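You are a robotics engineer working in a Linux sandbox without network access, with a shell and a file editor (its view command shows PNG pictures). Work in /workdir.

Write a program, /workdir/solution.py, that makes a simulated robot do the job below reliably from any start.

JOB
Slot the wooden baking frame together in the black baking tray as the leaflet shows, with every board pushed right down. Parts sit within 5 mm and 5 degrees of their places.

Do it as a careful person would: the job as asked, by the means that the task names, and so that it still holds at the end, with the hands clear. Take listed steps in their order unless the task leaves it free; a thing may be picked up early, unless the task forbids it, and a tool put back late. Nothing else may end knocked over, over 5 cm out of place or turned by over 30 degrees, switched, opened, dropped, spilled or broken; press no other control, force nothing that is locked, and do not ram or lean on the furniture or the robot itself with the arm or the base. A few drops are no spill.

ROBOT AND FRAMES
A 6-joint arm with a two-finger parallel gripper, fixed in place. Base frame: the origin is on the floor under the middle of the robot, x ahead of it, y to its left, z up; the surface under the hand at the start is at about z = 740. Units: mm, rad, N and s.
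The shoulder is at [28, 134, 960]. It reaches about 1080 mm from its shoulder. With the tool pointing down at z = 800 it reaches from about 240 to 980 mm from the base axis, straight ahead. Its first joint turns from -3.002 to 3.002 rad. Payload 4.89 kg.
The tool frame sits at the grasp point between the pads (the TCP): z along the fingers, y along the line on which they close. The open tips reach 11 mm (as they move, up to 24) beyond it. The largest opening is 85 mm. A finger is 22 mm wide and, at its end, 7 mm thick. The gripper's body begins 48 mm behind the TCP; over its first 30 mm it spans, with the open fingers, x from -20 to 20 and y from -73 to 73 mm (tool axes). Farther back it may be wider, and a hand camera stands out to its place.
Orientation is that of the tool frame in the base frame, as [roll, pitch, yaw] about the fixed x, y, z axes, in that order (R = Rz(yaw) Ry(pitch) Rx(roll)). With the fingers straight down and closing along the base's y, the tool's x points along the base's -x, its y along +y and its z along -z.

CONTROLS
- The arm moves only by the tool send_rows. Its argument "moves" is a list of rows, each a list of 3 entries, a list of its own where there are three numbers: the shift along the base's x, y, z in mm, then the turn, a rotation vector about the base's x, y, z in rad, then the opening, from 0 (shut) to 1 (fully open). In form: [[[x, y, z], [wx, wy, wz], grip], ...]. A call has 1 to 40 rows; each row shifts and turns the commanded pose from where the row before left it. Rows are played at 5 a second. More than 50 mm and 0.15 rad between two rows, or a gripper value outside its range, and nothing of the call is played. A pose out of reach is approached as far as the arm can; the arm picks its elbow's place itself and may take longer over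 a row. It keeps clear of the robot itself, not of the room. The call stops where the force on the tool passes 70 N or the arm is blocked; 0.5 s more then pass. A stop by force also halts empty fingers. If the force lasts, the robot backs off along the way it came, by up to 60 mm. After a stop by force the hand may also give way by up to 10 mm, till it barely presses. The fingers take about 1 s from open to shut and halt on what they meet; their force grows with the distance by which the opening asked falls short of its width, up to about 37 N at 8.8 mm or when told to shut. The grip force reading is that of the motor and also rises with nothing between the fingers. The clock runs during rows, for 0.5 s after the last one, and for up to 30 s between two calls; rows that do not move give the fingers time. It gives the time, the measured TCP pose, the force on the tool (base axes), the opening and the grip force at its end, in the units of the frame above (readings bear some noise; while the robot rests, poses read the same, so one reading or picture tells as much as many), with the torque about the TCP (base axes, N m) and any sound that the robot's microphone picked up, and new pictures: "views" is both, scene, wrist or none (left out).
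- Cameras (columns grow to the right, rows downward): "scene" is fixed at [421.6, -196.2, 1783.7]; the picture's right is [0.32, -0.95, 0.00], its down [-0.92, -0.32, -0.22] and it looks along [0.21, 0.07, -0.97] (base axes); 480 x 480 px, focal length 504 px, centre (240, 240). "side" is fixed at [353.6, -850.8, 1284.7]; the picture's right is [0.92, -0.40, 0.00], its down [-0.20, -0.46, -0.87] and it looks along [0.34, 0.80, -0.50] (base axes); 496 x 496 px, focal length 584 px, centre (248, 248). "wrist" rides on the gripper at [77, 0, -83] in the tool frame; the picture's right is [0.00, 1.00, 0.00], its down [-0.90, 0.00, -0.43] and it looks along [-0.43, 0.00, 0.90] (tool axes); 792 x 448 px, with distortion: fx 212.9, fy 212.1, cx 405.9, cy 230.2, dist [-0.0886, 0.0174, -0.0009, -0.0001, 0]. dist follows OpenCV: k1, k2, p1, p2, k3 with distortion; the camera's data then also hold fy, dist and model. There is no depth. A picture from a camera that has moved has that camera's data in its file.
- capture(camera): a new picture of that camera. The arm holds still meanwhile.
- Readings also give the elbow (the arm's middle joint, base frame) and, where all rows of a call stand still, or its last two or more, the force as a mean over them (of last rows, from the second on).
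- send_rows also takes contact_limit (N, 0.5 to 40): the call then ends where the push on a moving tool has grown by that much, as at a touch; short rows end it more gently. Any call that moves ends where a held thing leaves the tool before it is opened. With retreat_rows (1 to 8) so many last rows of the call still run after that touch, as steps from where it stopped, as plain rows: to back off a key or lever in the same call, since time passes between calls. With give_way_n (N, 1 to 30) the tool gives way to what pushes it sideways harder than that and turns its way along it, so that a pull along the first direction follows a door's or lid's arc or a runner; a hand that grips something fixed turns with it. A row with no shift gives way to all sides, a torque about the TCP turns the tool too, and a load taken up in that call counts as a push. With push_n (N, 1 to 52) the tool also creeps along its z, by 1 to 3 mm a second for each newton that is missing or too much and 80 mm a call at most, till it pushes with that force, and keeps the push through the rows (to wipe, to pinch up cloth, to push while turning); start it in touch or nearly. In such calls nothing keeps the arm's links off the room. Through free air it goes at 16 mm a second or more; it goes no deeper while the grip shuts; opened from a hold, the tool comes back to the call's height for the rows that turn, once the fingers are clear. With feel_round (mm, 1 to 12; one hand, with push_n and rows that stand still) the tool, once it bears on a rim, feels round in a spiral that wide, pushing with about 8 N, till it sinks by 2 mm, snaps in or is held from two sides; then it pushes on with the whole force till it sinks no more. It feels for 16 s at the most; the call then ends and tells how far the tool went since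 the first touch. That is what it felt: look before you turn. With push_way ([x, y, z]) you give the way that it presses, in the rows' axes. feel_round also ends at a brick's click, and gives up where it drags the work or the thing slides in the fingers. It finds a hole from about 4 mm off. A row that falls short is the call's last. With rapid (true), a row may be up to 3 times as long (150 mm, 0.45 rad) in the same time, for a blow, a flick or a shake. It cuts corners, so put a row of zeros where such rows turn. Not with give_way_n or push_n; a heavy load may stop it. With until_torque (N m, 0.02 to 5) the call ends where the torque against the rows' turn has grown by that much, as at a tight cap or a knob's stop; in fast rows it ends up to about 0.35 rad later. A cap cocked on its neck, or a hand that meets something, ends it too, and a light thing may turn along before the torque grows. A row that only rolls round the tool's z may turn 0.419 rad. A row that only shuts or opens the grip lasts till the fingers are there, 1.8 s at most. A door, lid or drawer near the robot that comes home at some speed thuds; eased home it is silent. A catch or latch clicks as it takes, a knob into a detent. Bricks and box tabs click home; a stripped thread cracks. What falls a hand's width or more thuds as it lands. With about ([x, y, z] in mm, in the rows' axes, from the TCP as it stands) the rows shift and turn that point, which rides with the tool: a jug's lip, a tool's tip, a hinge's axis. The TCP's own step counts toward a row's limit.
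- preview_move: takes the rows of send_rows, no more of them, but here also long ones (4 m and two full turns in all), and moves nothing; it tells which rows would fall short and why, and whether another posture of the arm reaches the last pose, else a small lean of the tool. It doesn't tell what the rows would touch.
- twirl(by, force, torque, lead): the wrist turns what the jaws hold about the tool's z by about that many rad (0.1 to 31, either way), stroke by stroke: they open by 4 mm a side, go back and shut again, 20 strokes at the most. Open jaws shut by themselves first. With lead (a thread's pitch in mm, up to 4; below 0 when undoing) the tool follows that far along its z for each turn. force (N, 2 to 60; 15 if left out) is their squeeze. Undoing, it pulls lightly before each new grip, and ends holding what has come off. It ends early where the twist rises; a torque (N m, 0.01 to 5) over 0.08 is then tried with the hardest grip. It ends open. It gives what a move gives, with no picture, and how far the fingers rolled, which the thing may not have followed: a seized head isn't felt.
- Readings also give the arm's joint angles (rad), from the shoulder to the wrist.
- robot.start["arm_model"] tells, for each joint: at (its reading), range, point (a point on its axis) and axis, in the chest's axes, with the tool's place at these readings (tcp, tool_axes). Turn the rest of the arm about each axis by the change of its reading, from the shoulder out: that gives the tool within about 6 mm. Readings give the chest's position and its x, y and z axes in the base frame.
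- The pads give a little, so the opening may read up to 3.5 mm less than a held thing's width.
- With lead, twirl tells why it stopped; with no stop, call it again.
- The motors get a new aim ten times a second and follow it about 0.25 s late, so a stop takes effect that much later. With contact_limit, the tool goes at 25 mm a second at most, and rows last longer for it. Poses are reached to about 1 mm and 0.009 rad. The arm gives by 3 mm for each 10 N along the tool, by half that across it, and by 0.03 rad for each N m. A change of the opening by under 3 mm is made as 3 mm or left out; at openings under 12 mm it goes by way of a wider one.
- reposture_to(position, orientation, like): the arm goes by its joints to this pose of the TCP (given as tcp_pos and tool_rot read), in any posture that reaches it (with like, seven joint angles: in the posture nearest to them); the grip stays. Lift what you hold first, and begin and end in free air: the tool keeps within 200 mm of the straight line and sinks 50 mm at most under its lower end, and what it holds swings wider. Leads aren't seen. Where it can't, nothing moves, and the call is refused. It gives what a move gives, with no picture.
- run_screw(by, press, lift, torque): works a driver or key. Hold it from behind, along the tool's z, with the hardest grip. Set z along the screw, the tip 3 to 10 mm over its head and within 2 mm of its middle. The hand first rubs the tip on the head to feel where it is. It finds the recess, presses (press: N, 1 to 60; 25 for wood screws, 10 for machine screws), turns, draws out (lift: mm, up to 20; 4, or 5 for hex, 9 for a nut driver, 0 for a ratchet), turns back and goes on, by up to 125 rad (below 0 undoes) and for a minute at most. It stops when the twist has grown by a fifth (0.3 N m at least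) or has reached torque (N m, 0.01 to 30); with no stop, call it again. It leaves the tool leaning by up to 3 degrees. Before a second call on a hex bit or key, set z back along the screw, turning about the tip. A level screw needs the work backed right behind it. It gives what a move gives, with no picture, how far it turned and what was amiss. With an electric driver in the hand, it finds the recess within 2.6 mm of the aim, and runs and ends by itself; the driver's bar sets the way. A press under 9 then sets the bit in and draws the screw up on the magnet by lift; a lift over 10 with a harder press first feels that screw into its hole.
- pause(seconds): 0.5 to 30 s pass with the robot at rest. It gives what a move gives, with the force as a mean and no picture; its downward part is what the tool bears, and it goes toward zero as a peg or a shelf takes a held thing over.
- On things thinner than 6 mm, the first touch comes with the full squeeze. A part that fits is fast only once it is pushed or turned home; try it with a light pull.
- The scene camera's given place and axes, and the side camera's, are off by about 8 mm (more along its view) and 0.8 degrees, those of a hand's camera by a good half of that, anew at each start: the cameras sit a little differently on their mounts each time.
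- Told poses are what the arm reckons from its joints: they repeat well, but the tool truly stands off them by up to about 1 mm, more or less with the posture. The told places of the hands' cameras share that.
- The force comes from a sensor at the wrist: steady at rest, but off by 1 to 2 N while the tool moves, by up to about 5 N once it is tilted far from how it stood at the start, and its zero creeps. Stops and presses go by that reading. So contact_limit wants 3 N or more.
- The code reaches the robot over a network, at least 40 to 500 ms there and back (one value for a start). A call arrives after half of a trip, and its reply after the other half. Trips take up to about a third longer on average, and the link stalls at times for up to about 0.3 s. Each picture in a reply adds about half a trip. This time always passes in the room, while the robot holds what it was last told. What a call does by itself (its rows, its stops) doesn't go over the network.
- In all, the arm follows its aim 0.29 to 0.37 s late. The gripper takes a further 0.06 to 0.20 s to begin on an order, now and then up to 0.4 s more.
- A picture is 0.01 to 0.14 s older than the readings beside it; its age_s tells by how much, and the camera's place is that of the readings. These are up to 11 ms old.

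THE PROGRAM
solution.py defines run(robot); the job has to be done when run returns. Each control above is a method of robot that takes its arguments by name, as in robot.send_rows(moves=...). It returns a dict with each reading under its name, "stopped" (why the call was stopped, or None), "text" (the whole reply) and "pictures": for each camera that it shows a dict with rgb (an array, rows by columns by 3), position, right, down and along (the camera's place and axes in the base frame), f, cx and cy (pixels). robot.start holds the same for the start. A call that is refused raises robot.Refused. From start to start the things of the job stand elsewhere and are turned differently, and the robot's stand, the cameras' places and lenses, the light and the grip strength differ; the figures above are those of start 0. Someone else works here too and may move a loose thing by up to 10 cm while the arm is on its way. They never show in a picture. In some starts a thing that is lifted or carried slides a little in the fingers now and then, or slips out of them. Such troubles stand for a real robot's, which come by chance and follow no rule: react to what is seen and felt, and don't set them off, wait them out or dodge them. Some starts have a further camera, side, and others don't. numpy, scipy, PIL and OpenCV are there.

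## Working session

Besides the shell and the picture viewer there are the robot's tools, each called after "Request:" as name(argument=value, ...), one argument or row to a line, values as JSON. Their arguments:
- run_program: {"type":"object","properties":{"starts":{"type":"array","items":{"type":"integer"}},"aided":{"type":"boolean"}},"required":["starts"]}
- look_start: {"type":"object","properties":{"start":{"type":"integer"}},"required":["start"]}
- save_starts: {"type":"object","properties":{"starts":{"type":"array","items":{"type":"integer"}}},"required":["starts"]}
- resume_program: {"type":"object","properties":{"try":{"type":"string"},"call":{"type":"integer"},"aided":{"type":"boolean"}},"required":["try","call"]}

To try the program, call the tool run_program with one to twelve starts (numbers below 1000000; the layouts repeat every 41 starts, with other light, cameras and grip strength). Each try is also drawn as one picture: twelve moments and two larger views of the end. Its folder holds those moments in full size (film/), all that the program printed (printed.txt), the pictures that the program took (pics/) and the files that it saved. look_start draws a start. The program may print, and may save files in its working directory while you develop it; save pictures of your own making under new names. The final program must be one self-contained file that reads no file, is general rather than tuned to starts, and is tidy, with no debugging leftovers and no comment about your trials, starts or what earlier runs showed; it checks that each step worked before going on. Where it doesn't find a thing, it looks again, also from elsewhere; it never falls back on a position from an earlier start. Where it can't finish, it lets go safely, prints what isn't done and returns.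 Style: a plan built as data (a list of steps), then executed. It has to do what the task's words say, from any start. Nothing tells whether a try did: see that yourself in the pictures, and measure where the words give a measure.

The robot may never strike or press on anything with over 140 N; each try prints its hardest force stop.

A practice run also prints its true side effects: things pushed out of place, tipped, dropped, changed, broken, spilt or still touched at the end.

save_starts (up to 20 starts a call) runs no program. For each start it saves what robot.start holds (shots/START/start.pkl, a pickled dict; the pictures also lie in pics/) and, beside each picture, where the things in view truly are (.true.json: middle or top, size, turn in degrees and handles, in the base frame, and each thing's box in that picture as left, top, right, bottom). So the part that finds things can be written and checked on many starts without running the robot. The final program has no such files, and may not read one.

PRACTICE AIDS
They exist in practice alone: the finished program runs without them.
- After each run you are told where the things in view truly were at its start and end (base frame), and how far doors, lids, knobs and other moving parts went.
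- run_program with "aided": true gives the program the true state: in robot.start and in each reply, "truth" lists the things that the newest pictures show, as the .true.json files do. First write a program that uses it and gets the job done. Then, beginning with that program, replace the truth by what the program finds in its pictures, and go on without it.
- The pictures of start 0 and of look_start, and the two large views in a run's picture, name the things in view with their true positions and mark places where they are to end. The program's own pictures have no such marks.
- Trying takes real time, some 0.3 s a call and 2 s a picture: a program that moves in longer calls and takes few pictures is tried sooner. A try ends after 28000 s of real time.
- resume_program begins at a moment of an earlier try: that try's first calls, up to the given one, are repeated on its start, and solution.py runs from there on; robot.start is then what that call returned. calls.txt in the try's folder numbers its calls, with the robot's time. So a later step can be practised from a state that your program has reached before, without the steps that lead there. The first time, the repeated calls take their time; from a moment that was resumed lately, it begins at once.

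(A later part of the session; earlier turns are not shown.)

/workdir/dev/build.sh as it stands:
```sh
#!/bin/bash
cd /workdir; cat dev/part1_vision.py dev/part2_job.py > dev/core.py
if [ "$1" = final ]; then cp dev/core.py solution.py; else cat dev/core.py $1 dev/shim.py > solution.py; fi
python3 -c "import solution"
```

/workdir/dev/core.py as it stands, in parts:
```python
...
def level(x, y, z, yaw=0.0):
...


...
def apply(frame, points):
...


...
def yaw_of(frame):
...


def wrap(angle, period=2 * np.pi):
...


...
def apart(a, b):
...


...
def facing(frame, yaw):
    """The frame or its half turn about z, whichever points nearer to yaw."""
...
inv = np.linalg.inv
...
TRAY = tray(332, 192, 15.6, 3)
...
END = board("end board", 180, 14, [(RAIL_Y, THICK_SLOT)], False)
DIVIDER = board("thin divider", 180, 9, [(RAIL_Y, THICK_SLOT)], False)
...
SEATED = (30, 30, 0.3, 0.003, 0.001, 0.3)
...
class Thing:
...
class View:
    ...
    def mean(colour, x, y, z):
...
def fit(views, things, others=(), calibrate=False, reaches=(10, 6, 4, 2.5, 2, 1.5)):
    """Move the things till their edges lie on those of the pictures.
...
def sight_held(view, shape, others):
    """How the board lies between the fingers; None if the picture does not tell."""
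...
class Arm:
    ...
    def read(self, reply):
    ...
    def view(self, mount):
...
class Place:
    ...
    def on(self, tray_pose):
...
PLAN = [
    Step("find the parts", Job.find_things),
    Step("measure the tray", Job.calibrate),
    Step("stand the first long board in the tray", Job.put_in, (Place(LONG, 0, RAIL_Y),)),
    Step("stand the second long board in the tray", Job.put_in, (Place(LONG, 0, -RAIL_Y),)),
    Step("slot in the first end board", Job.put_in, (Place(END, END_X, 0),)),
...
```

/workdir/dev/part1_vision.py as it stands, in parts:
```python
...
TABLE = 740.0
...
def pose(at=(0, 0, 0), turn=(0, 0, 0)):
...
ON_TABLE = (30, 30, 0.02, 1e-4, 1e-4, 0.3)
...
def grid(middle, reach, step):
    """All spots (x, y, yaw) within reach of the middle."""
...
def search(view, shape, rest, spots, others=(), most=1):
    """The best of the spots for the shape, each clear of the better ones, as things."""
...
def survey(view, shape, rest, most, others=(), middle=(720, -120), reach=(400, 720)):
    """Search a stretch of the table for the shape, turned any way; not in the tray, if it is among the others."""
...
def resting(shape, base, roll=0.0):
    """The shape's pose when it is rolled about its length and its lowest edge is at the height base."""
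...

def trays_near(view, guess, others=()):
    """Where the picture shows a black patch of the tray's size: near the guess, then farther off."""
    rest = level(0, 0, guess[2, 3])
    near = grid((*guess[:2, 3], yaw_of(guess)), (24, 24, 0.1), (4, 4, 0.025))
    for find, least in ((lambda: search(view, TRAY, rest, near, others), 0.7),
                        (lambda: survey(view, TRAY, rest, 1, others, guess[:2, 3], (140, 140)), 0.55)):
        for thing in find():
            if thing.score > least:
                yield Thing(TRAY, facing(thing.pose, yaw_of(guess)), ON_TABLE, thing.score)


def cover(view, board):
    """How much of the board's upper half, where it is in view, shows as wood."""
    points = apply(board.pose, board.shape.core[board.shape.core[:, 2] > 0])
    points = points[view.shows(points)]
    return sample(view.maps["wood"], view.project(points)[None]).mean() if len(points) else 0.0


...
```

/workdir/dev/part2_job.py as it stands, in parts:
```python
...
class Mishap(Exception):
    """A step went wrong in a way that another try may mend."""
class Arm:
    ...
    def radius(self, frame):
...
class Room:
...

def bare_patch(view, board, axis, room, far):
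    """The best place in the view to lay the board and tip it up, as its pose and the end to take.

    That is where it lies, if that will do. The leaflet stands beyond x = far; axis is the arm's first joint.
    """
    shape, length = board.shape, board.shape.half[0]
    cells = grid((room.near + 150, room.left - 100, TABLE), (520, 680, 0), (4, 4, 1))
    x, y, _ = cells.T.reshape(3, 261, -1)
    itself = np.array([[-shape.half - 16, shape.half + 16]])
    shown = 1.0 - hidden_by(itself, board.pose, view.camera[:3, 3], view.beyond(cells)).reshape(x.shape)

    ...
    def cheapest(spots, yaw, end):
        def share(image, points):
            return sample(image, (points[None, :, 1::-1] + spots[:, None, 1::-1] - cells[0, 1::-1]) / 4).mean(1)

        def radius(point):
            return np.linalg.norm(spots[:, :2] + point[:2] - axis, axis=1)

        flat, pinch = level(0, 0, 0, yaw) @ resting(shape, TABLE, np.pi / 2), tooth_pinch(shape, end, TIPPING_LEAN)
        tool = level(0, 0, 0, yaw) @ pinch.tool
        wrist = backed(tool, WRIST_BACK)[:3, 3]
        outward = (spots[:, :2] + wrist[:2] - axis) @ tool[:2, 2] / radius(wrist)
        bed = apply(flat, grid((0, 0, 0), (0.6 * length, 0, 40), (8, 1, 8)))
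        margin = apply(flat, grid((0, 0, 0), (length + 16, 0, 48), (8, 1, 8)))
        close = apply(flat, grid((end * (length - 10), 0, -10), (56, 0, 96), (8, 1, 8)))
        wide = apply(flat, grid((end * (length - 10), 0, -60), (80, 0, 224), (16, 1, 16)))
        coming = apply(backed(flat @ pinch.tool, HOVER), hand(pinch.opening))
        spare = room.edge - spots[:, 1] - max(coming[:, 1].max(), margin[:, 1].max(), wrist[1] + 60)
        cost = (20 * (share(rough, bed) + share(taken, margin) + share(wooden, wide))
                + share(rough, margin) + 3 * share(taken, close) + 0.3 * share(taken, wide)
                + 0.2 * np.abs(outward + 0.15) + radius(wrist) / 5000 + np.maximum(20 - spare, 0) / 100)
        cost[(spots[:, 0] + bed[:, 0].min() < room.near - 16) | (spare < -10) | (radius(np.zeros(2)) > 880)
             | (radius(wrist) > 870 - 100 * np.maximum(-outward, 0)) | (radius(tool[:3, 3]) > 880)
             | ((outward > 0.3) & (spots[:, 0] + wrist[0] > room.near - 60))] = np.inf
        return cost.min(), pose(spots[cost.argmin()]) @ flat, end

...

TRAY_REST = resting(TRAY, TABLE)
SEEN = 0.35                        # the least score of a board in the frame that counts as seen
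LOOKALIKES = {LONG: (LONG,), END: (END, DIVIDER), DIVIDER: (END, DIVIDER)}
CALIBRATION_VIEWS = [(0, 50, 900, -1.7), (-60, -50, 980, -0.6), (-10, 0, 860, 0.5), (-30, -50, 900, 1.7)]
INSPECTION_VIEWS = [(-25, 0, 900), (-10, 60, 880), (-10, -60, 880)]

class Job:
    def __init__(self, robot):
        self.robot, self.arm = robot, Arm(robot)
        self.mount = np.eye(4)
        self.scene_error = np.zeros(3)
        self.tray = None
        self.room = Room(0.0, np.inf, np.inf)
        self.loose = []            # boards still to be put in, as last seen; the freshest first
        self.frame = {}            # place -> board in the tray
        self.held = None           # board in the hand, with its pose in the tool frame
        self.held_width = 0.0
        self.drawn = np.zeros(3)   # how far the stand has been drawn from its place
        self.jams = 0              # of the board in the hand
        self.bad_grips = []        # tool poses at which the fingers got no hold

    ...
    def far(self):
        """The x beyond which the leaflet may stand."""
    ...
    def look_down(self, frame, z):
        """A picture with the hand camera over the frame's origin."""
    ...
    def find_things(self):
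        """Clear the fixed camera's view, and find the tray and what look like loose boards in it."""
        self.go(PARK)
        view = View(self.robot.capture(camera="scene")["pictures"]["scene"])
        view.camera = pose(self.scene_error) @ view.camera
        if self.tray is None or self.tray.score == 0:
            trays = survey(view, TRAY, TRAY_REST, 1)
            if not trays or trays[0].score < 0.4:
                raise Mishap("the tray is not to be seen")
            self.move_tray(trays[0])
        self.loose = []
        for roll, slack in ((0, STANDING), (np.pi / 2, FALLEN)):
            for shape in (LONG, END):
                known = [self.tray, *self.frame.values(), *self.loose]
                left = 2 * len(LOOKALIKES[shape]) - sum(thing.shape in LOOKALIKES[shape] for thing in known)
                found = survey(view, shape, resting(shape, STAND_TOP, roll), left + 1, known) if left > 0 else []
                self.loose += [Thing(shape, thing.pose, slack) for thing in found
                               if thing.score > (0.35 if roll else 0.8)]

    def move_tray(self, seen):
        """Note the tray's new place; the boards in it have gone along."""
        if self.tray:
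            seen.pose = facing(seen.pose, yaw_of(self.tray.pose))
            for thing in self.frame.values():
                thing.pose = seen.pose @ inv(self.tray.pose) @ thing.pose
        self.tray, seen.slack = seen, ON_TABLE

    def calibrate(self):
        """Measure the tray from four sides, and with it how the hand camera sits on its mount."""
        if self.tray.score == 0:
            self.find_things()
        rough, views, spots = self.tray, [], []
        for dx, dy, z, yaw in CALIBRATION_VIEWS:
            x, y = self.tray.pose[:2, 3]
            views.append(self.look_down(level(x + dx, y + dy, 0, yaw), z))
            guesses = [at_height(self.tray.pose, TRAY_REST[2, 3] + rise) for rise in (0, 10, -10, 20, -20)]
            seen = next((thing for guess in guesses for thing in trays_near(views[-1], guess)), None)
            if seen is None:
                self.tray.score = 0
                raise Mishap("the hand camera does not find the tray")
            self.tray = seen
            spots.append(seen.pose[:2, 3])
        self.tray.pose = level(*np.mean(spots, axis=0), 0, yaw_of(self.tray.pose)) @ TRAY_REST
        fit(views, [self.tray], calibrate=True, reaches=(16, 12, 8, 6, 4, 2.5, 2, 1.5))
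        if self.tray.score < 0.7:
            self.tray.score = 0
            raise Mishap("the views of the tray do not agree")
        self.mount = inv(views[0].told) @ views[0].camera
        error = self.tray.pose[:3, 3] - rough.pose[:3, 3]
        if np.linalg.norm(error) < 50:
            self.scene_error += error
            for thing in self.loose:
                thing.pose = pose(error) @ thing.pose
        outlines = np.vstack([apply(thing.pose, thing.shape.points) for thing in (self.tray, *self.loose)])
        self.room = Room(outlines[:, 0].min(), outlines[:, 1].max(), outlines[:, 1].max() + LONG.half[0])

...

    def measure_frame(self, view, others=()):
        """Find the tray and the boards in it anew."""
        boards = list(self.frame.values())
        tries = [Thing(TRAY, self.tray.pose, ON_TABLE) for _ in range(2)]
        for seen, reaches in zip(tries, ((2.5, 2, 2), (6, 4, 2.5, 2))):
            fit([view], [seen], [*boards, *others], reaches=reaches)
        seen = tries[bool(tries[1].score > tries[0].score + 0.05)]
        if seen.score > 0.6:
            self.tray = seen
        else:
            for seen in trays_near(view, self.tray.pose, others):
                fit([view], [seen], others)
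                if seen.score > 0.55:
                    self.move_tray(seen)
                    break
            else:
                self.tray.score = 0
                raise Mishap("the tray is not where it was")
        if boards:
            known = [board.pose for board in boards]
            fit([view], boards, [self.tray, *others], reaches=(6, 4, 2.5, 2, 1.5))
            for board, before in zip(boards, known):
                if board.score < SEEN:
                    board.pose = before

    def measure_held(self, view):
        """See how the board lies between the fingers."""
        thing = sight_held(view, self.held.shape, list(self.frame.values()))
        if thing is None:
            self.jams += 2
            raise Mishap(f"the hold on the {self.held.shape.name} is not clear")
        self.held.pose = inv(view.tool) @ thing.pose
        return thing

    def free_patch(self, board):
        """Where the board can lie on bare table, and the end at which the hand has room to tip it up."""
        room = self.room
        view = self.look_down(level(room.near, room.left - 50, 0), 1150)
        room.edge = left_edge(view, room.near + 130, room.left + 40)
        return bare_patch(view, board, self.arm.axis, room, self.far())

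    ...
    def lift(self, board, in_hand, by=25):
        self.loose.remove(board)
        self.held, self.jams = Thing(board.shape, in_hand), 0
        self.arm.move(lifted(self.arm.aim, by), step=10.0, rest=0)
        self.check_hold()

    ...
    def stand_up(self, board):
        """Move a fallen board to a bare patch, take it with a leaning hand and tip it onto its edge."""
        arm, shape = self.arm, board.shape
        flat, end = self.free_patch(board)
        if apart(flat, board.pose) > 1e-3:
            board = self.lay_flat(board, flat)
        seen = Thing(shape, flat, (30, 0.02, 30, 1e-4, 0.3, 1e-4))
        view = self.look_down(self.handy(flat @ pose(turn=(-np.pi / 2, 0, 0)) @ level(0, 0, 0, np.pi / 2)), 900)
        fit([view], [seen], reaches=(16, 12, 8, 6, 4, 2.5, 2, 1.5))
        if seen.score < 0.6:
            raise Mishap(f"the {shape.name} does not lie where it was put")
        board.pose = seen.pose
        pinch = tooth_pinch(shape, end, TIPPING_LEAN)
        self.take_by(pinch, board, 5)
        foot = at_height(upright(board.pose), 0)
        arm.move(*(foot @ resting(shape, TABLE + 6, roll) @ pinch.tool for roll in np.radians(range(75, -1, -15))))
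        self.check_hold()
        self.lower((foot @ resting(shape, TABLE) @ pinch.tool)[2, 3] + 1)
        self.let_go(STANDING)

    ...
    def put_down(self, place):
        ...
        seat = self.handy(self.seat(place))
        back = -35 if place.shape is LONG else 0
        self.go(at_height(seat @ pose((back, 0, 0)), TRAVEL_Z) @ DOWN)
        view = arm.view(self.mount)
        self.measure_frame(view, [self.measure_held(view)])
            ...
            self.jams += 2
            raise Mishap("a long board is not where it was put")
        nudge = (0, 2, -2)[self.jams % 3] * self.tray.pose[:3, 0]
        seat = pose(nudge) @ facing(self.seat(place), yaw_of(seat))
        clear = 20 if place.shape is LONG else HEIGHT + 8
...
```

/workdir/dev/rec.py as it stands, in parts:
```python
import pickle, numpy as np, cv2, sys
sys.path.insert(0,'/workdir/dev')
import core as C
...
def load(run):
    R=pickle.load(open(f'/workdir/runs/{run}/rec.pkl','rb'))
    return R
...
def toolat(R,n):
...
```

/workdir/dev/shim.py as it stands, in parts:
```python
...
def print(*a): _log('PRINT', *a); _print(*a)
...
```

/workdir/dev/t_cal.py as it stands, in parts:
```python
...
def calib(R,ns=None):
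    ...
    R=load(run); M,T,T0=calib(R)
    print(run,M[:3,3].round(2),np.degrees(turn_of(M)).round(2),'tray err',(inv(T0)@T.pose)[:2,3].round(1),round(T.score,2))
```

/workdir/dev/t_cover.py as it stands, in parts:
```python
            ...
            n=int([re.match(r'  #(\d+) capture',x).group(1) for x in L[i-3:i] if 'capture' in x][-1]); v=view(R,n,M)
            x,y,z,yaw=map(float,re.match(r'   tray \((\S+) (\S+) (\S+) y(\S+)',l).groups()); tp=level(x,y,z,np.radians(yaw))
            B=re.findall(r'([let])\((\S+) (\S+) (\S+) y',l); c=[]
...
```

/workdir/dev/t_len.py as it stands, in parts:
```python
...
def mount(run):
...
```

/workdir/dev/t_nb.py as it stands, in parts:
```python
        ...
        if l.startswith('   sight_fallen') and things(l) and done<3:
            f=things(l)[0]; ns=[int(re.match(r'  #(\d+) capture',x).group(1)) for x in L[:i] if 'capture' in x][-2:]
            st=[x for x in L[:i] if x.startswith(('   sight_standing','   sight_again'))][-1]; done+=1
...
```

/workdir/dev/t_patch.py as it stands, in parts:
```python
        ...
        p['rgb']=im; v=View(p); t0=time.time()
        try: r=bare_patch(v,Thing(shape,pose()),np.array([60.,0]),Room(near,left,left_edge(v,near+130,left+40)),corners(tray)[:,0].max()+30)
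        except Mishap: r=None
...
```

```bash
cd /workdir; cat > dev/sm <<'E'
#!/bin/bash
# sm run from-pattern nlines : story without moves
grep -v " n2 d" /workdir/runs/$1/log.txt | awk -v p="$2" '$0~p{on=1} on' | grep -v "capture\|sight_again 0.0s$\|== lower\|== take_by\|== fetch\|maybe_fallen" | grep -v "^  #.*w [0-9.]*  $" | sed "s/{'contact_limit': \([0-9]*\)}/cl\1/; s/the force on the tool changed.*//; s/dryin([^)]*) *//g; s/ [pr]-\?0\.[0-9]*//g; s/PRINT [^:]*:/!/" | cut -c1-${4:-150} | head -${3:-40}
E
chmod +x dev/sm; dev/sm 025_start71 "FAKE 90" 42; echo; dev/sm 025_start75 "FAKE 58" 60
```

```text
PRINT FAKE 90 7
     TRUTH long (572 -66 877 y-13 t0)
   held (0.7 -0.8 0.4 y-0.04) 0.91
   tray (543.9 -36.1 747.8 y-20.87) 0.6 l(19.5 0.6 -0.2 y-0.20)0.36
     TRUTH long (546 27 793 y-21 t0)
   held (0.4 -0.6 0.6 y-0.03) 0.91
  #49 t111 n6 d[0.0, 0.0, -15.0] cl6 -> [546.9, 27.1, 802.3] F [-0.2, 0.4, 1.2] w 14.1 STOP in row 5: 
  #50 t112 n5 d[0.2, -0.2, -6.9] cl14 -> [547.6, 26.6, 802.6] F [0.0, 0.6, 1.2] w 14.1 STOP in row 5: 
! the long board does not go right down
== put_down ['long board']
     TRUTH long (514 39 877 y-21 t1)
   held (0.8 -0.5 0.9 y-0.08) 0.95
! the tray is not where it was
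     TRUTH long (299 250 1012 y0 t1)
   found (672.3 -82.9 747.8 y-21.26) e(664.9 -382.2 775.0 y86.70)0.00 e(793.4 -387.8 775.0 y86.71)0.00 e(599.1 -377.5 775.0 y87.07)0.00 e(729.0 -384.4
== put_down ['long board']
     TRUTH long (642 -8 878 y-22 t0)
   held (0.7 -0.7 0.3 y0.01) 0.92
   tray (670.4 -84.2 747.8 y-20.83) 0.89 l(15.9 1.5 -0.3 y-0.12)0.40
     TRUTH long (673 -22 794 y-21 t0)
   held (1.0 -0.6 0.5 y-0.00) 0.98
  #62 t141 n11 d[0.0, 0.0, -13.0] cl10 -> [673.8, -22.0, 796.5] F [0.4, -0.3, 0.8] w 14.1 STOP in row 6: 
! the long board does not go right down
== put_down ['long board']
     TRUTH long (642 -11 878 y-21 t2)
   held (1.3 -0.5 4.1 y0.01) 0.79
   tray (670.5 -84.0 747.8 y-20.84) 0.9 l(15.7 1.6 -0.4 y-0.05)0.38
     TRUTH long (677 -24 790 y-21 t2)
   held (1.0 -0.5 3.9 y-0.05) 0.85
  #69 t151 n6 d[0.0, 0.0, -15.0] cl6 -> [677.6, -24.1, 796.5] F [0.4, 0.3, 0.6] w 14.1 STOP in row 6: 
  #71 t154 n11 d[0.0, 0.0, -13.0] cl10 -> [678.0, -24.2, 796.4] F [0.5, 0.1, 0.8] w 14.1 STOP in row 5: 
! the long board does not go right down
== set_aside []
     TRUTH long (557 154 1132 y0 t3)
! there is no bare patch of table
== set_aside []
! there is no bare patch of table
== set_aside []
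! there is no bare patch of table
== set_aside []
! there is no bare patch of table
== set_aside []

PRINT FAKE 58 1
     TRUTH long (545 -122 876 y-17 t0)
   held (-1.8 1.4 0.5 y-0.03) 0.85
! the tray is not where it was
     TRUTH long (301 249 1011 y0 t0)
   found (615.2 -197.3 747.8 y-18.99) e(746.0 -551.2 775.0 y51.47)0.00 e(696.2 -513.8 775.0 y51.71)0.00 e(644.1 -474.3 775.0 y51.46)0.00 e(594.4 -436.
== put_down ['long board']
     TRUTH long (602 -131 876 y-19 t0)
   held (0.3 1.1 -0.3 y-0.07) 0.99
   tray (618.4 -199.6 747.8 y-18.28) 0.96 l(0.1 1.7 -0.3 y0.12)0.82
     TRUTH long (638 -146 793 y-18 t0)
   held (0.5 1.6 -0.6 y-0.07) 0.99
  #55 t121 n11 d[0.0, 0.0, -13.0] cl10 -> [635.3, -145.7, 791.7] F [1.1, -0.9, 1.5] w 14.1 STOP in row 9: 
     TRUTH long (636 -146 773 y-18 t0)
   tray (618.7 -199.5 747.8 y-18.24) 1.0 l(0.6 1.1 -0.1 y0.14)0.76 l(0.9 2.7 0.0 y0.09)0.57
   sight_standing 4.1s t(695.8 -515.3 774.7 y52.81)0.72 e(747.0 -554.4 774.6 y52.83)0.62 t(593.6 -438.0 774.6 y52.80)0.80 e(644.6 -476.6 774.8 y52.79)
   grasped (746.8 -553.9 774.7 y52.70)
== put_down ['end board']
PRINT FAKE 46 -10
     TRUTH end b(497 -186 877 y-118 t0)
   held (-0.1 0.8 -0.7 y-0.00) 0.9
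   tray (636.7 -144.8 747.8 y-18.08) 0.79 l(0.6 1.1 -0.1 y0.14)0.06 l(0.9 2.7 0.0 y0.09)0.00
! a long board is not where it was put
== put_down ['end board']
     TRUTH end b(510 -108 877 y-108 t0)
   held (-3.0 0.7 -0.2 y-0.18) 0.86
! the tray is not where it was
     TRUTH end b(299 250 1011 y180 t0)
   found (616.3 -200.0 747.8 y-18.59) e(696.2 -513.7 775.0 y51.70)0.00 e(644.1 -474.1 775.0 y51.45)0.00 e(594.4 -436.3 775.0 y51.94)0.00 e(918.6 -328.
== put_down ['end board']
     TRUTH end b(491 -161 877 y-108 t0)
   held (0.1 0.5 -0.6 y-0.04) 0.93
   tray (618.7 -199.7 747.8 y-18.19) 0.92 l(0.3 1.0 0.0 y0.08)0.80 l(0.1 2.4 0.2 y0.09)0.58
     TRUTH end b(496 -163 840 y-108 t0)
   held (-0.3 0.5 -0.5 y-0.09) 0.96
  #79 t177 n18 d[0.0, 0.0, -61.0] cl6 -> [495.5, -160.1, 819.1] F [0.0, -0.7, 1.4] w 14.1 STOP in row 13: 
  #80 t179 n10 d[-0.6, -0.6, -22.6] cl14 -> [495.2, -160.1, 817.9] F [0.5, -0.3, -0.4] w 14.1 STOP in row 4: 
! the end board does not go right down
== set_aside []
     TRUTH end b(507 119 1133 y-180 t3) long (602 -259 773 y-18 t0) long (636 -145 773 y-19 t0)
   patch (467.1 277.4 747.0 y-90.00 r90.00) 90.0 1
  #86 t198 n8 d[0.0, 0.0, -9.0] cl4 -> [467.5, 278.1, 790.0] F [0.3, -0.5, 0.5] w 14.1 STOP in row 6: 
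     TRUTH end b(467 275 769 y-90 t0)
   tray (618.7 -199.5 747.8 y-18.22) 1.0 l(-1.5 0.7 -0.1 y-0.03)0.77 l(1.0 1.3 0.0 y-0.45)0.62
   sight_standing 0.7s e(467.4 275.5 768.9 y-89.75)0.96
   grasped (467.0 275.8 769.0 y-89.85)
== put_down ['end board']
     TRUTH end b(492 -160 877 y-107 t0)
   held (-0.9 0.8 -0.5 y-0.04) 0.92
   tray (618.4 -199.8 747.8 y-18.15) 0.99 l(-2.2 0.6 0.1 y-0.11)0.93 l(0.3 0.9 0.1 y-0.51)0.61
     TRUTH end b(494 -159 839 y-107 t0)
   held (-0.6 0.7 0.1 y-0.13) 0.94
  #108 t238 n18 d[0.0, 0.0, -61.0] cl6 -> [494.9, -158.7, 817.3] F [0.2, -0.6, 1.0] w 14.1 STOP in row 13: 
  #109 t239 n10 d[-0.2, 0.1, -21.4] cl14 -> [494.9, -159.0, 816.5] F [0.6, -0.3, -0.2] w 14.1 STOP in row 5: 
! the end board does not go right down
== put_down ['end board']
     TRUTH end b(494 -161 878 y-107 t0) long (637 -145 773 y-19 t0)
   held (-0.4 0.6 -0.4 y-0.13) 0.91
   tray (618.7 -199.7 747.8 y-18.21) 0.91 l(-3.0 0.8 0.4 y-0.01)0.90 l(-0.3 1.2 0.3 y-0.36)0.61
     TRUTH end b(494 -160 841 y-107 t0)
```

```bash
cd /workdir; python3 - <<'E'
import glob,re,numpy as np
S={};Y=[]
for f in glob.glob('runs/01[5-9]_*/log.txt')+glob.glob('runs/02[0-4]_*/log.txt'):
    L=open(f).read().split('\n'); h=None; first=True
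    for i,l in enumerate(L):
        m=re.match(r'   held \((\S+) (\S+)',l)
        if m: h=float(m.group(2))
        m=re.match(r'   tray \(.*?\) (\S+) ?(.*)',l)
        if m:
            B=re.findall(r'([let])\((\S+) (\S+) (\S+) .*?\)(\S+)',m.group(2))
            S.setdefault((len(B),L[i-1].startswith('   held')),[]).append((float(m.group(1)),min([float(b[4]) for b in B if b[0]=='l'],default=1),f[5:16]))
            if len(B)==1 and first: Y.append((h,float(B[0][2]))); first=False
for k in sorted(S):
    v=np.array([x[:2] for x in S[k]]); print(k,len(v),'tray',np.sort(v[:,0])[:6],'long',np.sort(v[:,1])[:6])
Y=np.abs(np.array(Y)); print(len(Y),np.corrcoef(Y.T)[0,1],np.polyfit(Y[:,0],Y[:,1],1),Y.mean(0))
E
```

```text
(0, False) 1 tray [1.] long [1.]
(0, True) 56 tray [0.73 0.81 0.82 0.91 0.94 0.95] long [1. 1. 1. 1. 1. 1.]
(1, False) 52 tray [0.97 0.99 0.99 0.99 0.99 0.99] long [0.49 0.7  0.72 0.72 0.72 0.72]
(1, True) 45 tray [0.65 0.92 0.93 0.95 0.97 0.97] long [0.6  0.6  0.61 0.64 0.65 0.65]
(2, False) 45 tray [0.98 0.98 0.98 0.99 0.99 0.99] long [0.41 0.61 0.62 0.63 0.63 0.65]
(2, True) 29 tray [0.94 0.97 0.98 0.98 0.98 0.99] long [0.6  0.6  0.61 0.62 0.64 0.66]
(3, False) 29 tray [0.99 0.99 0.99 1.   1.   1.  ] long [0.59 0.61 0.63 0.65 0.67 0.68]
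(3, True) 27 tray [0.89 0.93 0.95 0.95 0.96 0.97] long [0.57 0.61 0.68 0.69 0.7  0.71]
(4, False) 26 tray [0.97 0.99 0.99 0.99 0.99 0.99] long [0.61 0.62 0.66 0.66 0.68 0.7 ]
(4, True) 23 tray [0.96 0.97 0.98 0.98 0.99 0.99] long [0.59 0.64 0.67 0.7  0.7  0.7 ]
(5, False) 25 tray [0.85 0.92 0.99 0.99 0.99 0.99] long [0.59 0.66 0.67 0.68 0.68 0.69]
(5, True) 25 tray [0.92 0.97 0.97 0.98 0.98 0.98] long [0.63 0.64 0.65 0.67 0.69 0.71]
(6, False) 20 tray [0.8  0.83 0.99 0.99 0.99 0.99] long [0.66 0.69 0.7  0.73 0.74 0.74]
52 -0.02474537419124325 [-0.02207887  0.52629475] [1.10384615 0.50192308]
```

```bash
cd /workdir; cat > dev/t_y.py <<'E'
import sys,glob,os,re; sys.path.insert(0,'/workdir/dev')
from rec import *
from core import *
rows=[]
for d in sorted(glob.glob('/workdir/runs/01[5-9]_*')+glob.glob('/workdir/runs/02[0-4]_*')):
    run=os.path.basename(d)
    if not os.path.exists(d+'/rec.pkl'): continue
    L=open(d+'/log.txt').read().split('\n'); R=load(run)
    caps=[n for n,(a,k,r) in enumerate(R) if a=='capture' and k['camera']=='wrist']
    if not caps: continue
    tt=[t for t in R[caps[0]][2]['truth'] if t['name'].startswith('black')][0]
    for i,l in enumerate(L):
        if not l.startswith('== put_down'): continue
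        blk=[]
        for x in L[i+1:i+30]:
            if x.startswith(('==','PRINT')): break
            blk.append(x)
        ns=[int(m.group(1)) for x in blk if (m:=re.match(r'  #(\d+) capture',x))]
        hs=[float(m.group(2)) for x in blk if (m:=re.match(r'   held \((\S+) (\S+)',x))]
        tr=[(float(m.group(1)),float(m.group(2))) for x in blk if (m:=re.match(r'   tray \((\S+) (\S+)',x))]
        if len(hs)<2 or len(tr)<2 or len(ns)<3: continue
        tool,_=toolat(R,ns[0]); ey=tool[:2,1]
        trayerr=(np.array(tr[0])-tt['centre'][:2])@ey
        trayerr2=(np.array(tr[1])-tt['centre'][:2])@ey
        tool2,_=toolat(R,ns[1]); b=min([t for t in R[ns[1]][2]['truth'] if t['name'][:3] in('lon','end','thi')],key=lambda t:np.linalg.norm(t['centre']-tool2[:3,3]))
        ytrue=(np.array(b['centre'][:2])-tool2[:2,3])@ey
        rows.append(('let'.index(b['name'][0]),hs[0],hs[1],trayerr,trayerr2,ytrue))
r=np.array(rows)
for k in range(3):
    q=r[(r[:,0]==k)&(abs(r[:,3])<5)]; h=q[:,2]
    print('let'[k],len(q),'held mean %.2f std %.2f'%(h.mean(),h.std()),*['%s: mean %.2f std %.2f slope %.2f |'%(n,v.mean(),v.std(),np.polyfit(h,v,1)[0]) for n,v in(('tray err',q[:,3]),('tray-inspect',q[:,3]-q[:,4]),('true y',q[:,5]),('tray err - true y',q[:,3]+q[:,5]))])
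E
python3 dev/t_y.py
```

```text
l 97 held mean -0.04 std 1.23 tray err: mean -0.20 std 1.18 slope 0.85 | tray-inspect: mean -0.12 std 0.32 slope 0.06 | true y: mean 0.17 std 0.51 slope 0.07 | tray err - true y: mean -0.03 std 1.25 slope 0.93 |
e 55 held mean 0.25 std 0.84 tray err: mean 0.10 std 0.92 slope 0.94 | tray-inspect: mean -0.03 std 0.40 slope -0.01 | true y: mean -0.04 std 0.49 slope 0.11 | tray err - true y: mean 0.06 std 1.02 slope 1.06 |
t 43 held mean 0.27 std 0.78 tray err: mean 0.26 std 0.86 slope 0.81 | tray-inspect: mean 0.18 std 0.40 slope -0.03 | true y: mean -0.08 std 0.49 slope 0.13 | tray err - true y: mean 0.19 std 0.93 slope 0.94 |
```

```bash
cd /workdir; cat > dev/t_2.py <<'E'
import sys,glob,os,re; sys.path.insert(0,'/workdir/dev')
from t_cal import *
rows=[]
D=sorted(glob.glob('/workdir/runs/01[5-9]_*')+glob.glob('/workdir/runs/02[0-5]_*'))[int(sys.argv[1])::2]
for d in D:
    run=os.path.basename(d)
    if not os.path.exists(d+'/rec.pkl'): continue
    L=open(d+'/log.txt').read().split('\n')
    if not any(l.startswith("== put_down ['e") for l in L): continue
    R=load(run); M,T,_=calib(R)
    for i,l in enumerate(L):
        if not l.startswith('== put_down') or 'long' in l or L[i-1].startswith('PRINT') and 'FAKE' not in L[i-1]: continue
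        sh=END if 'end' in l else DIVIDER; blk=[]
        for x in L[i+1:i+30]:
            if x.startswith(('==','PRINT')): break
            blk.append(x)
        ns=[int(m.group(1)) for x in blk if (m:=re.match(r'  #(\d+) capture',x))]
        tr=[x for x in blk if x.startswith('   tray')]; dn=[x for x in blk if "'contact_limit': 6}" in x]
        if len(ns)<2 or not tr or not dn: continue
        m=re.match(r'   tray \((\S+) (\S+) (\S+) y(\S+)',tr[0]); tp=level(*map(float,m.groups()[:3]),np.radians(float(m.group(4))))
        B=re.findall(r' ([let])\((\S+) (\S+) (\S+) y(\S+)',tr[0]); places=[s.places[0] for s in PLAN[2:8]]
        res=[]
        for flip in (0,np.pi):
            t2=tp@level(0,0,0,flip); boards=[Thing(p.shape,p.on(t2)@level(*map(float,b[1:4]),np.radians(float(b[4]))),SEATED) for p,b in zip(places,B)]
            res.append((apart(places[len(B)].on(t2),toolat(R,ns[1])[0]),t2,boards))
        _,t2,boards=min(res,key=lambda r:r[0]); pl=places[len(B)]; out=[]
        for n in ns[:2]:
            v=view(R,n,M); h=sight_held(v,sh,boards)
            if h is None: break
            fit([v],boards,[Thing(TRAY,t2),h],reaches=(6,4,2.5,2,1.5))
            a,b=(apply(facing(r.pose,yaw_of(t2)),np.array([pl.x,0,0])) for r in boards[:2])
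            out.append(((a+b)/2,np.arctan2(*(b-a)[1::-1]),min(r.score for r in boards[:2]),h,v.tool))
        if len(out)<2: continue
        n=int(re.match(r'  #(\d+)',dn[0]).group(1)); tool,_=toolat(R,n-1); board=tool@inv(out[1][4])@out[1][3].pose
        e=[[*apply(inv(board),o[0])[:2],np.degrees(wrap(o[1]-yaw_of(board),np.pi))] for o in out]
        rows.append((run,sh is END,'STOP' in dn[0],*e[0],*e[1],out[1][2]))
pickle.dump(rows,open('/tmp/r%s.pkl'%sys.argv[1],'wb'))
E
(python3 dev/t_2.py 0 & python3 dev/t_2.py 1; wait); python3 - <<'E'
import pickle,numpy as np
o=pickle.load(open('/tmp/r0.pkl','rb'))+pickle.load(open('/tmp/r1.pkl','rb'))
r=np.array([x[1:] for x in o],float); st=r[:,1]>0
for nm,m in (('stop',st),('free',~st)):
    print(nm,m.sum(),'look1 |x y yaw|',np.abs(r[m,2:5]).mean(0).round(2),'look2',np.abs(r[m,5:8]).mean(0).round(2),'mean y',r[m,3].mean().round(2),r[m,6].mean().round(2))
print('diff mean',(r[:,5:8]-r[:,2:5]).mean(0).round(2),'std',(r[:,5:8]-r[:,2:5]).std(0).round(2),'score2',np.sort(r[:,8])[:8].round(2))
for c in (3,6):
  for a,b in ((0,.3),(.3,.6),(.6,.9),(.9,9)):
    m=(abs(r[:,c])>=a)&(abs(r[:,c])<b); print(c,a,m.sum(),st[m].sum(),end=' | ')
  print()
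E
```

```text
stop 31 look1 |x y yaw| [0.36 0.46 0.15] look2 [0.32 0.47 0.24] mean y 0.08 0.16
free 80 look1 |x y yaw| [0.36 0.34 0.14] look2 [0.39 0.42 0.23] mean y 0.06 0.08
diff mean [ 0.09  0.03 -0.03] std [0.24 0.4  0.21] score2 [0.55 0.57 0.57 0.58 0.59 0.6  0.61 0.62]
3 0 52 11 | 3 0.3 41 14 | 3 0.6 15 5 | 3 0.9 3 1 | 
6 0 49 14 | 6 0.3 39 10 | 6 0.6 10 2 | 6 0.9 13 5 | 
```

```bash
cd /workdir; python3 - <<'E'
p='dev/part1_vision.py'; s=open(p).read()
old=s[s.index("def trays_near("):s.index("def cover(")]
new='''def sight_tray(view, guess):
    """Where the picture shows a black patch of the tray's size: near the guess, or else farther off."""
    for rise in (0, 10, -10, 20, -20):
        rest = resting(TRAY, TABLE + rise)
        found = search(view, TRAY, rest, grid((*guess[:2, 3], yaw_of(guess)), (24, 24, 0.1), (4, 4, 0.025)))
        if not found or found[0].score < 0.7:
            found = survey(view, TRAY, rest, 1, (), guess[:2, 3], (140, 140)) + found
        if found and found[0].score > 0.55:
            return facing(found[0].pose, yaw_of(guess))
    return None


'''
s=s.replace(old,new)
open(p,'w').write(s)

p='dev/part2_job.py'; s=open(p).read()
s=s.replace("        self.tray = None\n","        self.tray = None\n        self.tray_lost = True\n")
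s=s.replace("        self.jams = 0              # of the board in the hand\n","        self.jams = 0              # how often the board in the hand has stuck\n        self.doubts = 0            # and how often a look has failed while it was there\n")
old=s[s.index("        if self.tray is None or self.tray.score == 0:"):s.index("        self.loose = []\n        for roll")]
new='''        if self.tray_lost:
            trays = survey(view, TRAY, TRAY_REST, 1)
            if not trays or trays[0].score < 0.4:
                raise Mishap("the tray is not to be seen")
            before = (self.tray or trays[0]).pose
            self.tray, self.tray_lost = Thing(TRAY, facing(trays[0].pose, yaw_of(before)), ON_TABLE), False
            for board in self.frame.values():
                board.pose = self.tray.pose @ inv(before) @ board.pose
'''
s=s.replace(old,new)
old=s[s.index("    def move_tray("):s.index("        self.mount = inv(views[0].told)")]
new='''    def lose_tray(self, why):
        self.tray_lost = True
        raise Mishap(why)

    def calibrate(self):
        """Measure the tray from four sides, and with it how the hand camera sits on its mount."""
        if self.tray_lost:
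            self.find_things()
        tray, views, spots = self.tray, [], []
        rough = tray.pose[:3, 3]
        for dx, dy, z, yaw in CALIBRATION_VIEWS:
            x, y = tray.pose[:2, 3]
            views.append(self.look_down(level(x + dx, y + dy, 0, yaw), z))
            seen = sight_tray(views[-1], tray.pose)
            if seen is None:
                self.lose_tray("the hand camera does not find the tray")
            tray.pose = seen
            spots.append(seen[:2, 3])
        tray.pose = level(*np.mean(spots, axis=0), 0, yaw_of(tray.pose)) @ TRAY_REST
        fit(views, [tray], calibrate=True, reaches=FAR_OFF)
        if tray.score < 0.7:
            self.lose_tray("the views of the tray do not agree")
'''
s=s.replace(old,new)
s=s.replace("        error = self.tray.pose[:3, 3] - rough.pose[:3, 3]\n","        error = tray.pose[:3, 3] - rough\n")
s=s.replace("for thing in (self.tray, *self.loose)])","for thing in (tray, *self.loose)])")
s=s.replace("fit([view], [seen], reaches=(16, 12, 8, 6, 4, 2.5, 2, 1.5))","fit([view], [seen], reaches=FAR_OFF)")
old=s[s.index("    def measure_frame("):s.index("    def measure_held(")]
new='''    def measure_frame(self, view, others=()):
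        """Find the tray anew, and the boards in it: where they were, or gone along with the tray."""
        before, boards = self.tray, list(self.frame.values())
        tries = [Thing(TRAY, before.pose, ON_TABLE) for _ in range(2)]
        for tray, reaches in zip(tries, ((2.5, 2, 2), (6, 4, 2.5, 2) if before.score else FAR_OFF)):
            fit([view], [tray], [*boards, *others], reaches=reaches)
        tray = tries[bool(tries[1].score > tries[0].score + 0.05)]
        if tray.score < np.clip(before.score - 0.15, 0.6, 0.8):
            self.lose_tray("the tray is not where it was")
        self.tray = tray

        def refit(shift):
            moved = [Thing(board.shape, shift @ board.pose, SEATED) for board in boards]
            fit([view], moved, [tray, *others], reaches=(6, 4, 2.5, 2, 1.5))
            for seen, board in zip(moved, boards):
                if seen.score < SEEN:
                    seen.pose = shift @ board.pose
            return moved

        if boards:
            shifts = [np.eye(4)] + [tray.pose @ inv(before.pose)] * bool(apart(tray.pose, before.pose) > 2)
            best = max(map(refit, shifts), key=lambda moved: sum(board.score for board in moved))
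            self.frame = dict(zip(self.frame, best))

'''
s=s.replace(old,new)
s=s.replace("self.jams += 2","self.doubts += 1")
s=s.replace("self.held, self.jams = Thing(board.shape, in_hand), 0","self.held, self.jams, self.doubts = Thing(board.shape, in_hand), 0, 0")
s=s.replace("nudge = (0, 2, -2)[self.jams % 3]","nudge = NUDGES[self.jams]")
s=s.replace("        if self.tray.score == 0:\n            self.find_things()\n        if self.held and self.jams > 2:","        if self.tray_lost:\n            self.find_things()\n        if self.held and (self.jams == len(NUDGES) or self.doubts > 1):")
s=s.replace("INSPECTION_VIEWS = ","NUDGES = (0.0, 2.0, -2.0)          # along the tray, for one try after another at a board that sticks\nINSPECTION_VIEWS = ",1)
s=s.replace("TRAY_REST = resting(TRAY, TABLE)\n","TRAY_REST = resting(TRAY, TABLE)\nFAR_OFF = (16, 12, 8, 6, 4, 2.5, 2, 1.5)    # reaches for the fit of a thing whose place is known roughly\n")
# tipping flag
s=s.replace("def bare_patch(view, board, axis, room, far):","def bare_patch(view, board, axis, room, far, tipping):")
s=s.replace('''    """The best place in the view to lay the board and tip it up, as its pose and the end to take.
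''','''    """The best place in the view to lay the board (and to tip it up), as its pose and the end to take.
''')
old=s[s.index("        cost = (20 * (share(rough, bed)"):s.index("        cost[(spots[:, 0] + bed")]
new='''        cost = 20 * (share(rough, bed) + share(taken, margin)) + share(rough, margin) + radius(wrist) / 5000
        if tipping:
            cost += (20 * share(wooden, wide) + 3 * share(taken, close) + 0.3 * share(taken, wide)
                     + 0.2 * np.abs(outward + 0.15) + np.maximum(20 - spare, 0) / 100)
'''
s=s.replace(old,new)
s=s.replace("room, self.far())","room, self.far(), tipping=not self.held)")
open(p,'w').write(s)
p='dev/t_patch.py'; s=open(p).read()
s=s.replace(".max()+30)",".max()+30,True)")
open(p,'w').write(s)
E
grep -n "self.tray.score\|move_tray\|trays_near" dev/part2_job.py; dev/build.sh dev/mover.py
```

```text
(no output)
```

Request:
run_program(
  starts=[71,75,78],
  aided=true,
)

```text
start 71: the program ran to its end; ended at 361 s after 166 calls; force stops 0; side effects: none; picture: runs/026_start71/film.png
truly, at the start (base frame, mm): black baking tray middle [669.0, -83.0, 748.0], turned 159.0 degrees; long board middle [711.0, 190.0, 775.0], turned 4.0 degrees; end board middle [665.0, -376.0, 775.0], turned -92.0 degrees; thin divider middle [601.0, -374.0, 775.0], turned -92.0 degrees; long board middle [715.0, 126.0, 775.0], turned 4.0 degrees; end board middle [793.0, -382.0, 775.0], turned -92.0 degrees; thin divider middle [729.0, -379.0, 775.0], turned -92.0 degrees; drying stand middle [713.0, 158.0, 751.0], turned 4.0 degrees
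truly, at the end (base frame, mm): black baking tray middle [669.0, -83.0, 748.0], turned 159.0 degrees; long board middle [647.0, -140.0, 773.0], turned -21.0 degrees; end board middle [791.0, -131.0, 773.0], turned 69.0 degrees; thin divider middle [709.0, -100.0, 773.0], turned -111.0 degrees; long board middle [689.0, -28.0, 773.0], turned -21.0 degrees; end board middle [545.0, -37.0, 773.0], turned -111.0 degrees; thin divider middle [627.0, -68.0, 773.0], turned -111.0 degrees; drying stand middle [713.0, 158.0, 751.0], turned 4.0 degrees; baking frame leaflet middle [1030.0, -53.0, 873.0], turned -90.0 degrees; drying stand middle [697.0, -378.0, 751.0], turned -92.0 degrees
FAKE 40 -13
stand the first long board in the tray: the long board is not under the hand
FAKE 56 -6
stand the first long board in the tray: the tray is not where it was
FAKE 90 7
stand the second long board in the tray: the tray is not where it was
FAKE 38 -16
slot in the first end board: the tray is not where it was
FAKE 76 12
slot in the second end board: the end board is not under the hand
FAKE 59 -7
slot in the second end board: the tray is not where it was
FAKE 30 -2
slot in the first divider: the tray is not where it was
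FAKE 16 -11
FAKE 89 -9
slot in the second divider: the tray is not where it was
The frame stands in the tray, with every board right down.

start 75: the program ran to its end; ended at 381 s after 184 calls; force stops 0; side effects: none; picture: runs/026_start75/film.png
truly, at the start (base frame, mm): black baking tray middle [618.0, -200.0, 748.0], turned 162.0 degrees; long board middle [695.0, 146.0, 775.0], turned -4.0 degrees; end board middle [645.0, -478.0, 775.0], turned -127.0 degrees; thin divider middle [594.0, -439.0, 775.0], turned -127.0 degrees; long board middle [690.0, 82.0, 775.0], turned -4.0 degrees; end board middle [747.0, -555.0, 775.0], turned -127.0 degrees; thin divider middle [696.0, -516.0, 775.0], turned -127.0 degrees; drying stand middle [670.0, -497.0, 751.0], turned -127.0 degrees
truly, at the end (base frame, mm): black baking tray middle [618.0, -200.0, 748.0], turned 162.0 degrees; long board middle [603.0, -258.0, 773.0], turned -18.0 degrees; end board middle [746.0, -242.0, 773.0], turned -108.0 degrees; thin divider middle [664.0, -215.0, 773.0], turned -108.0 degrees; long board middle [640.0, -144.0, 773.0], turned -18.0 degrees; end board middle [496.0, -160.0, 773.0], turned -108.0 degrees; thin divider middle [579.0, -188.0, 773.0], turned -108.0 degrees; drying stand middle [692.0, 114.0, 751.0], turned -4.0 degrees; baking frame leaflet middle [954.0, -293.0, 873.0], turned -90.0 degrees; drying stand middle [670.0, -497.0, 751.0], turned -127.0 degrees
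FAKE 51 -2
stand the first long board in the tray: the long board is not under the hand
FAKE 16 -9
FAKE 58 1
stand the second long board in the tray: the tray is not where it was
FAKE 46 -10
slot in the first end board: the tray is not where it was
FAKE 92 2
slot in the second end board: the end board is not under the hand
FAKE 92 -11
slot in the second end board: the tray is not where it was
FAKE 47 -9
slot in the first divider: the tray is not where it was
FAKE 33 11
slot in the second divider: the thin divider is not under the hand
FAKE 33 -13
slot in the second divider: the tray is not where it was
The frame stands in the tray, with every board right down.

start 78: the program ran to its end; ended at 514 s after 232 calls; force stops 0; side effects: none; picture: runs/026_start78/film.png
truly, at the start (base frame, mm): black baking tray middle [720.0, -53.0, 748.0], turned 66.0 degrees; long board middle [804.0, 287.0, 775.0], turned 0.0 degrees; end board middle [809.0, -387.0, 775.0], turned -80.0 degrees; thin divider middle [746.0, -398.0, 775.0], turned -80.0 degrees; long board middle [804.0, 223.0, 775.0], turned 0.0 degrees; end board middle [935.0, -366.0, 775.0], turned -80.0 degrees; thin divider middle [872.0, -376.0, 775.0], turned -80.0 degrees
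truly, at the end (base frame, mm): black baking tray middle [720.0, -53.0, 748.0], turned 66.0 degrees; long board middle [777.0, -79.0, 773.0], turned 66.0 degrees; end board middle [668.0, -175.0, 773.0], turned -24.0 degrees; thin divider middle [704.0, -95.0, 773.0], turned -24.0 degrees; long board middle [667.0, -30.0, 773.0], turned 66.0 degrees; end board middle [776.0, 66.0, 773.0], turned -25.0 degrees; thin divider middle [740.0, -14.0, 773.0], turned -25.0 degrees; baking frame leaflet middle [1071.0, -15.0, 873.0], turned -89.0 degrees; drying stand middle [842.0, -381.0, 751.0], turned -80.0 degrees; drying stand middle [804.0, 255.0, 751.0], turned 0.0 degrees
FAKE 21 6
FAKE 76 16
stand the first long board in the tray: the hold on the long board is not clear
stand the first long board in the tray: the hold on the long board is not clear
stand the first long board in the tray: the tray is not where it was
FAKE 91 -4
stand the second long board in the tray: the tray is not where it was
FAKE 44 -5
slot in the first end board: the tray is not where it was
FAKE 41 -13
FAKE 50 14
slot in the second end board: the tray is not where it was
slot in the second end board: the hold on the end board is not clear
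slot in the second end board: the hold on the end board is not clear
FAKE 40 -17
slot in the first divider: the tray is not where it was
FAKE 69 5
slot in the second divider: the thin divider is not under the hand
FAKE 43 -1
slot in the second divider: the tray is not where it was
The frame stands in the tray, with every board right down.
```

```bash
cd /workdir; dev/sm 026_start78 "FAKE 21" 22; echo; dev/sm 026_start78 "FAKE 41" 30
```

```text
PRINT FAKE 21 6
   grasped (792.7 286.2 774.2 y0.44)
== put_down ['long board']
PRINT FAKE 76 16
     TRUTH long (682 -141 878 y81 t0)
! the hold on the long board is not clear
== put_down ['long board']
! the hold on the long board is not clear
== set_aside []
     TRUTH long (654 245 1133 y0 t0)
   patch (681.7 371.1 747.0 y0.00 r90.00) 180.0 1
  #28 t70 n8 d[0.0, 0.0, -9.0] cl4 -> [681.4, 371.4, 789.9] F [-0.4, 0.3, 0.6] w 14.1 STOP in row 5: 
     TRUTH long (693 372 769 y0 t0)
! the tray is not where it was
   found (721.3 -53.7 747.8 y65.58) l(695.2 367.5 775.0 y0.26)0.00 l(808.2 221.7 775.0 y0.40)0.00 e(810.6 -389.5 775.0 y-82.46)0.00 e(875.7 -378.5 775
   sight_standing 0.7s l(805.3 222.4 774.5 y0.49)0.81 l(694.6 371.5 769.0 y-0.09)0.86
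   grasped (805.9 222.2 774.5 y0.37)
== put_down ['long board']
     TRUTH long (652 -62 877 y65 t0)
   held (-1.7 -1.0 0.9 y-0.14) 0.88
   tray (721.5 -53.7 747.8 y65.68) 1.0 
     TRUTH long (666 -29 792 y66 t0)

PRINT FAKE 41 -13
   grasped (757.7 -419.1 775.1 y-80.17)
== put_down ['end board']
PRINT FAKE 50 14
     TRUTH end b(631 -202 877 y-11 t0)
   held (-9.5 -0.1 1.2 y0.01) 0.88
! the tray is not where it was
     TRUTH end b(279 251 1006 y0 t10)
   found (717.9 -56.1 747.8 y65.41) e(689.6 -409.6 775.0 y-79.26)0.00 e(818.4 -386.5 775.0 y-78.90)0.00 e(1032.0 -42.0 753.0 y66.21 r90.00)0.00 e(1068
== put_down ['end board']
     TRUTH end b(645 -169 867 y-25 t12)
! the hold on the end board is not clear
== put_down ['end board']
! the hold on the end board is not clear
== set_aside []
     TRUTH end b(622 245 1122 y0 t12)
   patch (617.7 419.1 747.0 y-75.00 r90.00) 105.0 -1
  #142 t324 n8 d[0.0, 0.0, -9.0] cl4 -> [622.3, 408.9, 791.1] F [0.7, 0.1, -0.2] w 14.1 STOP in row 3: 
     TRUTH end b(615 431 769 y-76 t0)
   tray (721.3 -53.4 747.8 y65.77) 0.99 l(-0.2 -0.4 -0.3 y-0.11)0.89 l(-1.6 -1.0 -0.3 y-0.07)0.78 e(-1.2 0.6 -0.0 y-0.75)0.93
   sight_standing 0.4s e(615.7 429.9 767.8 y-76.23)0.94
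   grasped (615.8 430.6 767.9 y-76.11)
== put_down ['end board']
     TRUTH end b(668 -174 878 y-25 t0)
   held (1.2 0.4 0.6 y-0.14) 0.93
   tray (721.3 -53.7 747.8 y65.72) 0.99 l(0.1 -0.4 -0.0 y-0.09)0.98 l(-0.8 -1.5 -0.2 y0.05)0.93 e(-1.2 0.1 0.1 y-0.63)0.79
     TRUTH end b(668 -175 839 y-24 t0)
   held (1.4 0.1 0.6 y-0.16) 0.92
  #165 t369 n18 d[0.0, 0.0, -61.0] cl6 -> [666.4, -174.6, 815.9] F [1.0, -0.3, -1.4] w 14.1 STOP in row 13: 
  #167 t374 n11 d[0.0, 0.0, -13.0] cl10 -> [666.8, -174.3, 789.4] F [-0.4, 0.2, 0.4] w 14.1 STOP in row 9: 
```

```bash
cd /workdir; dev/build.sh
```

```text
(no output)
```

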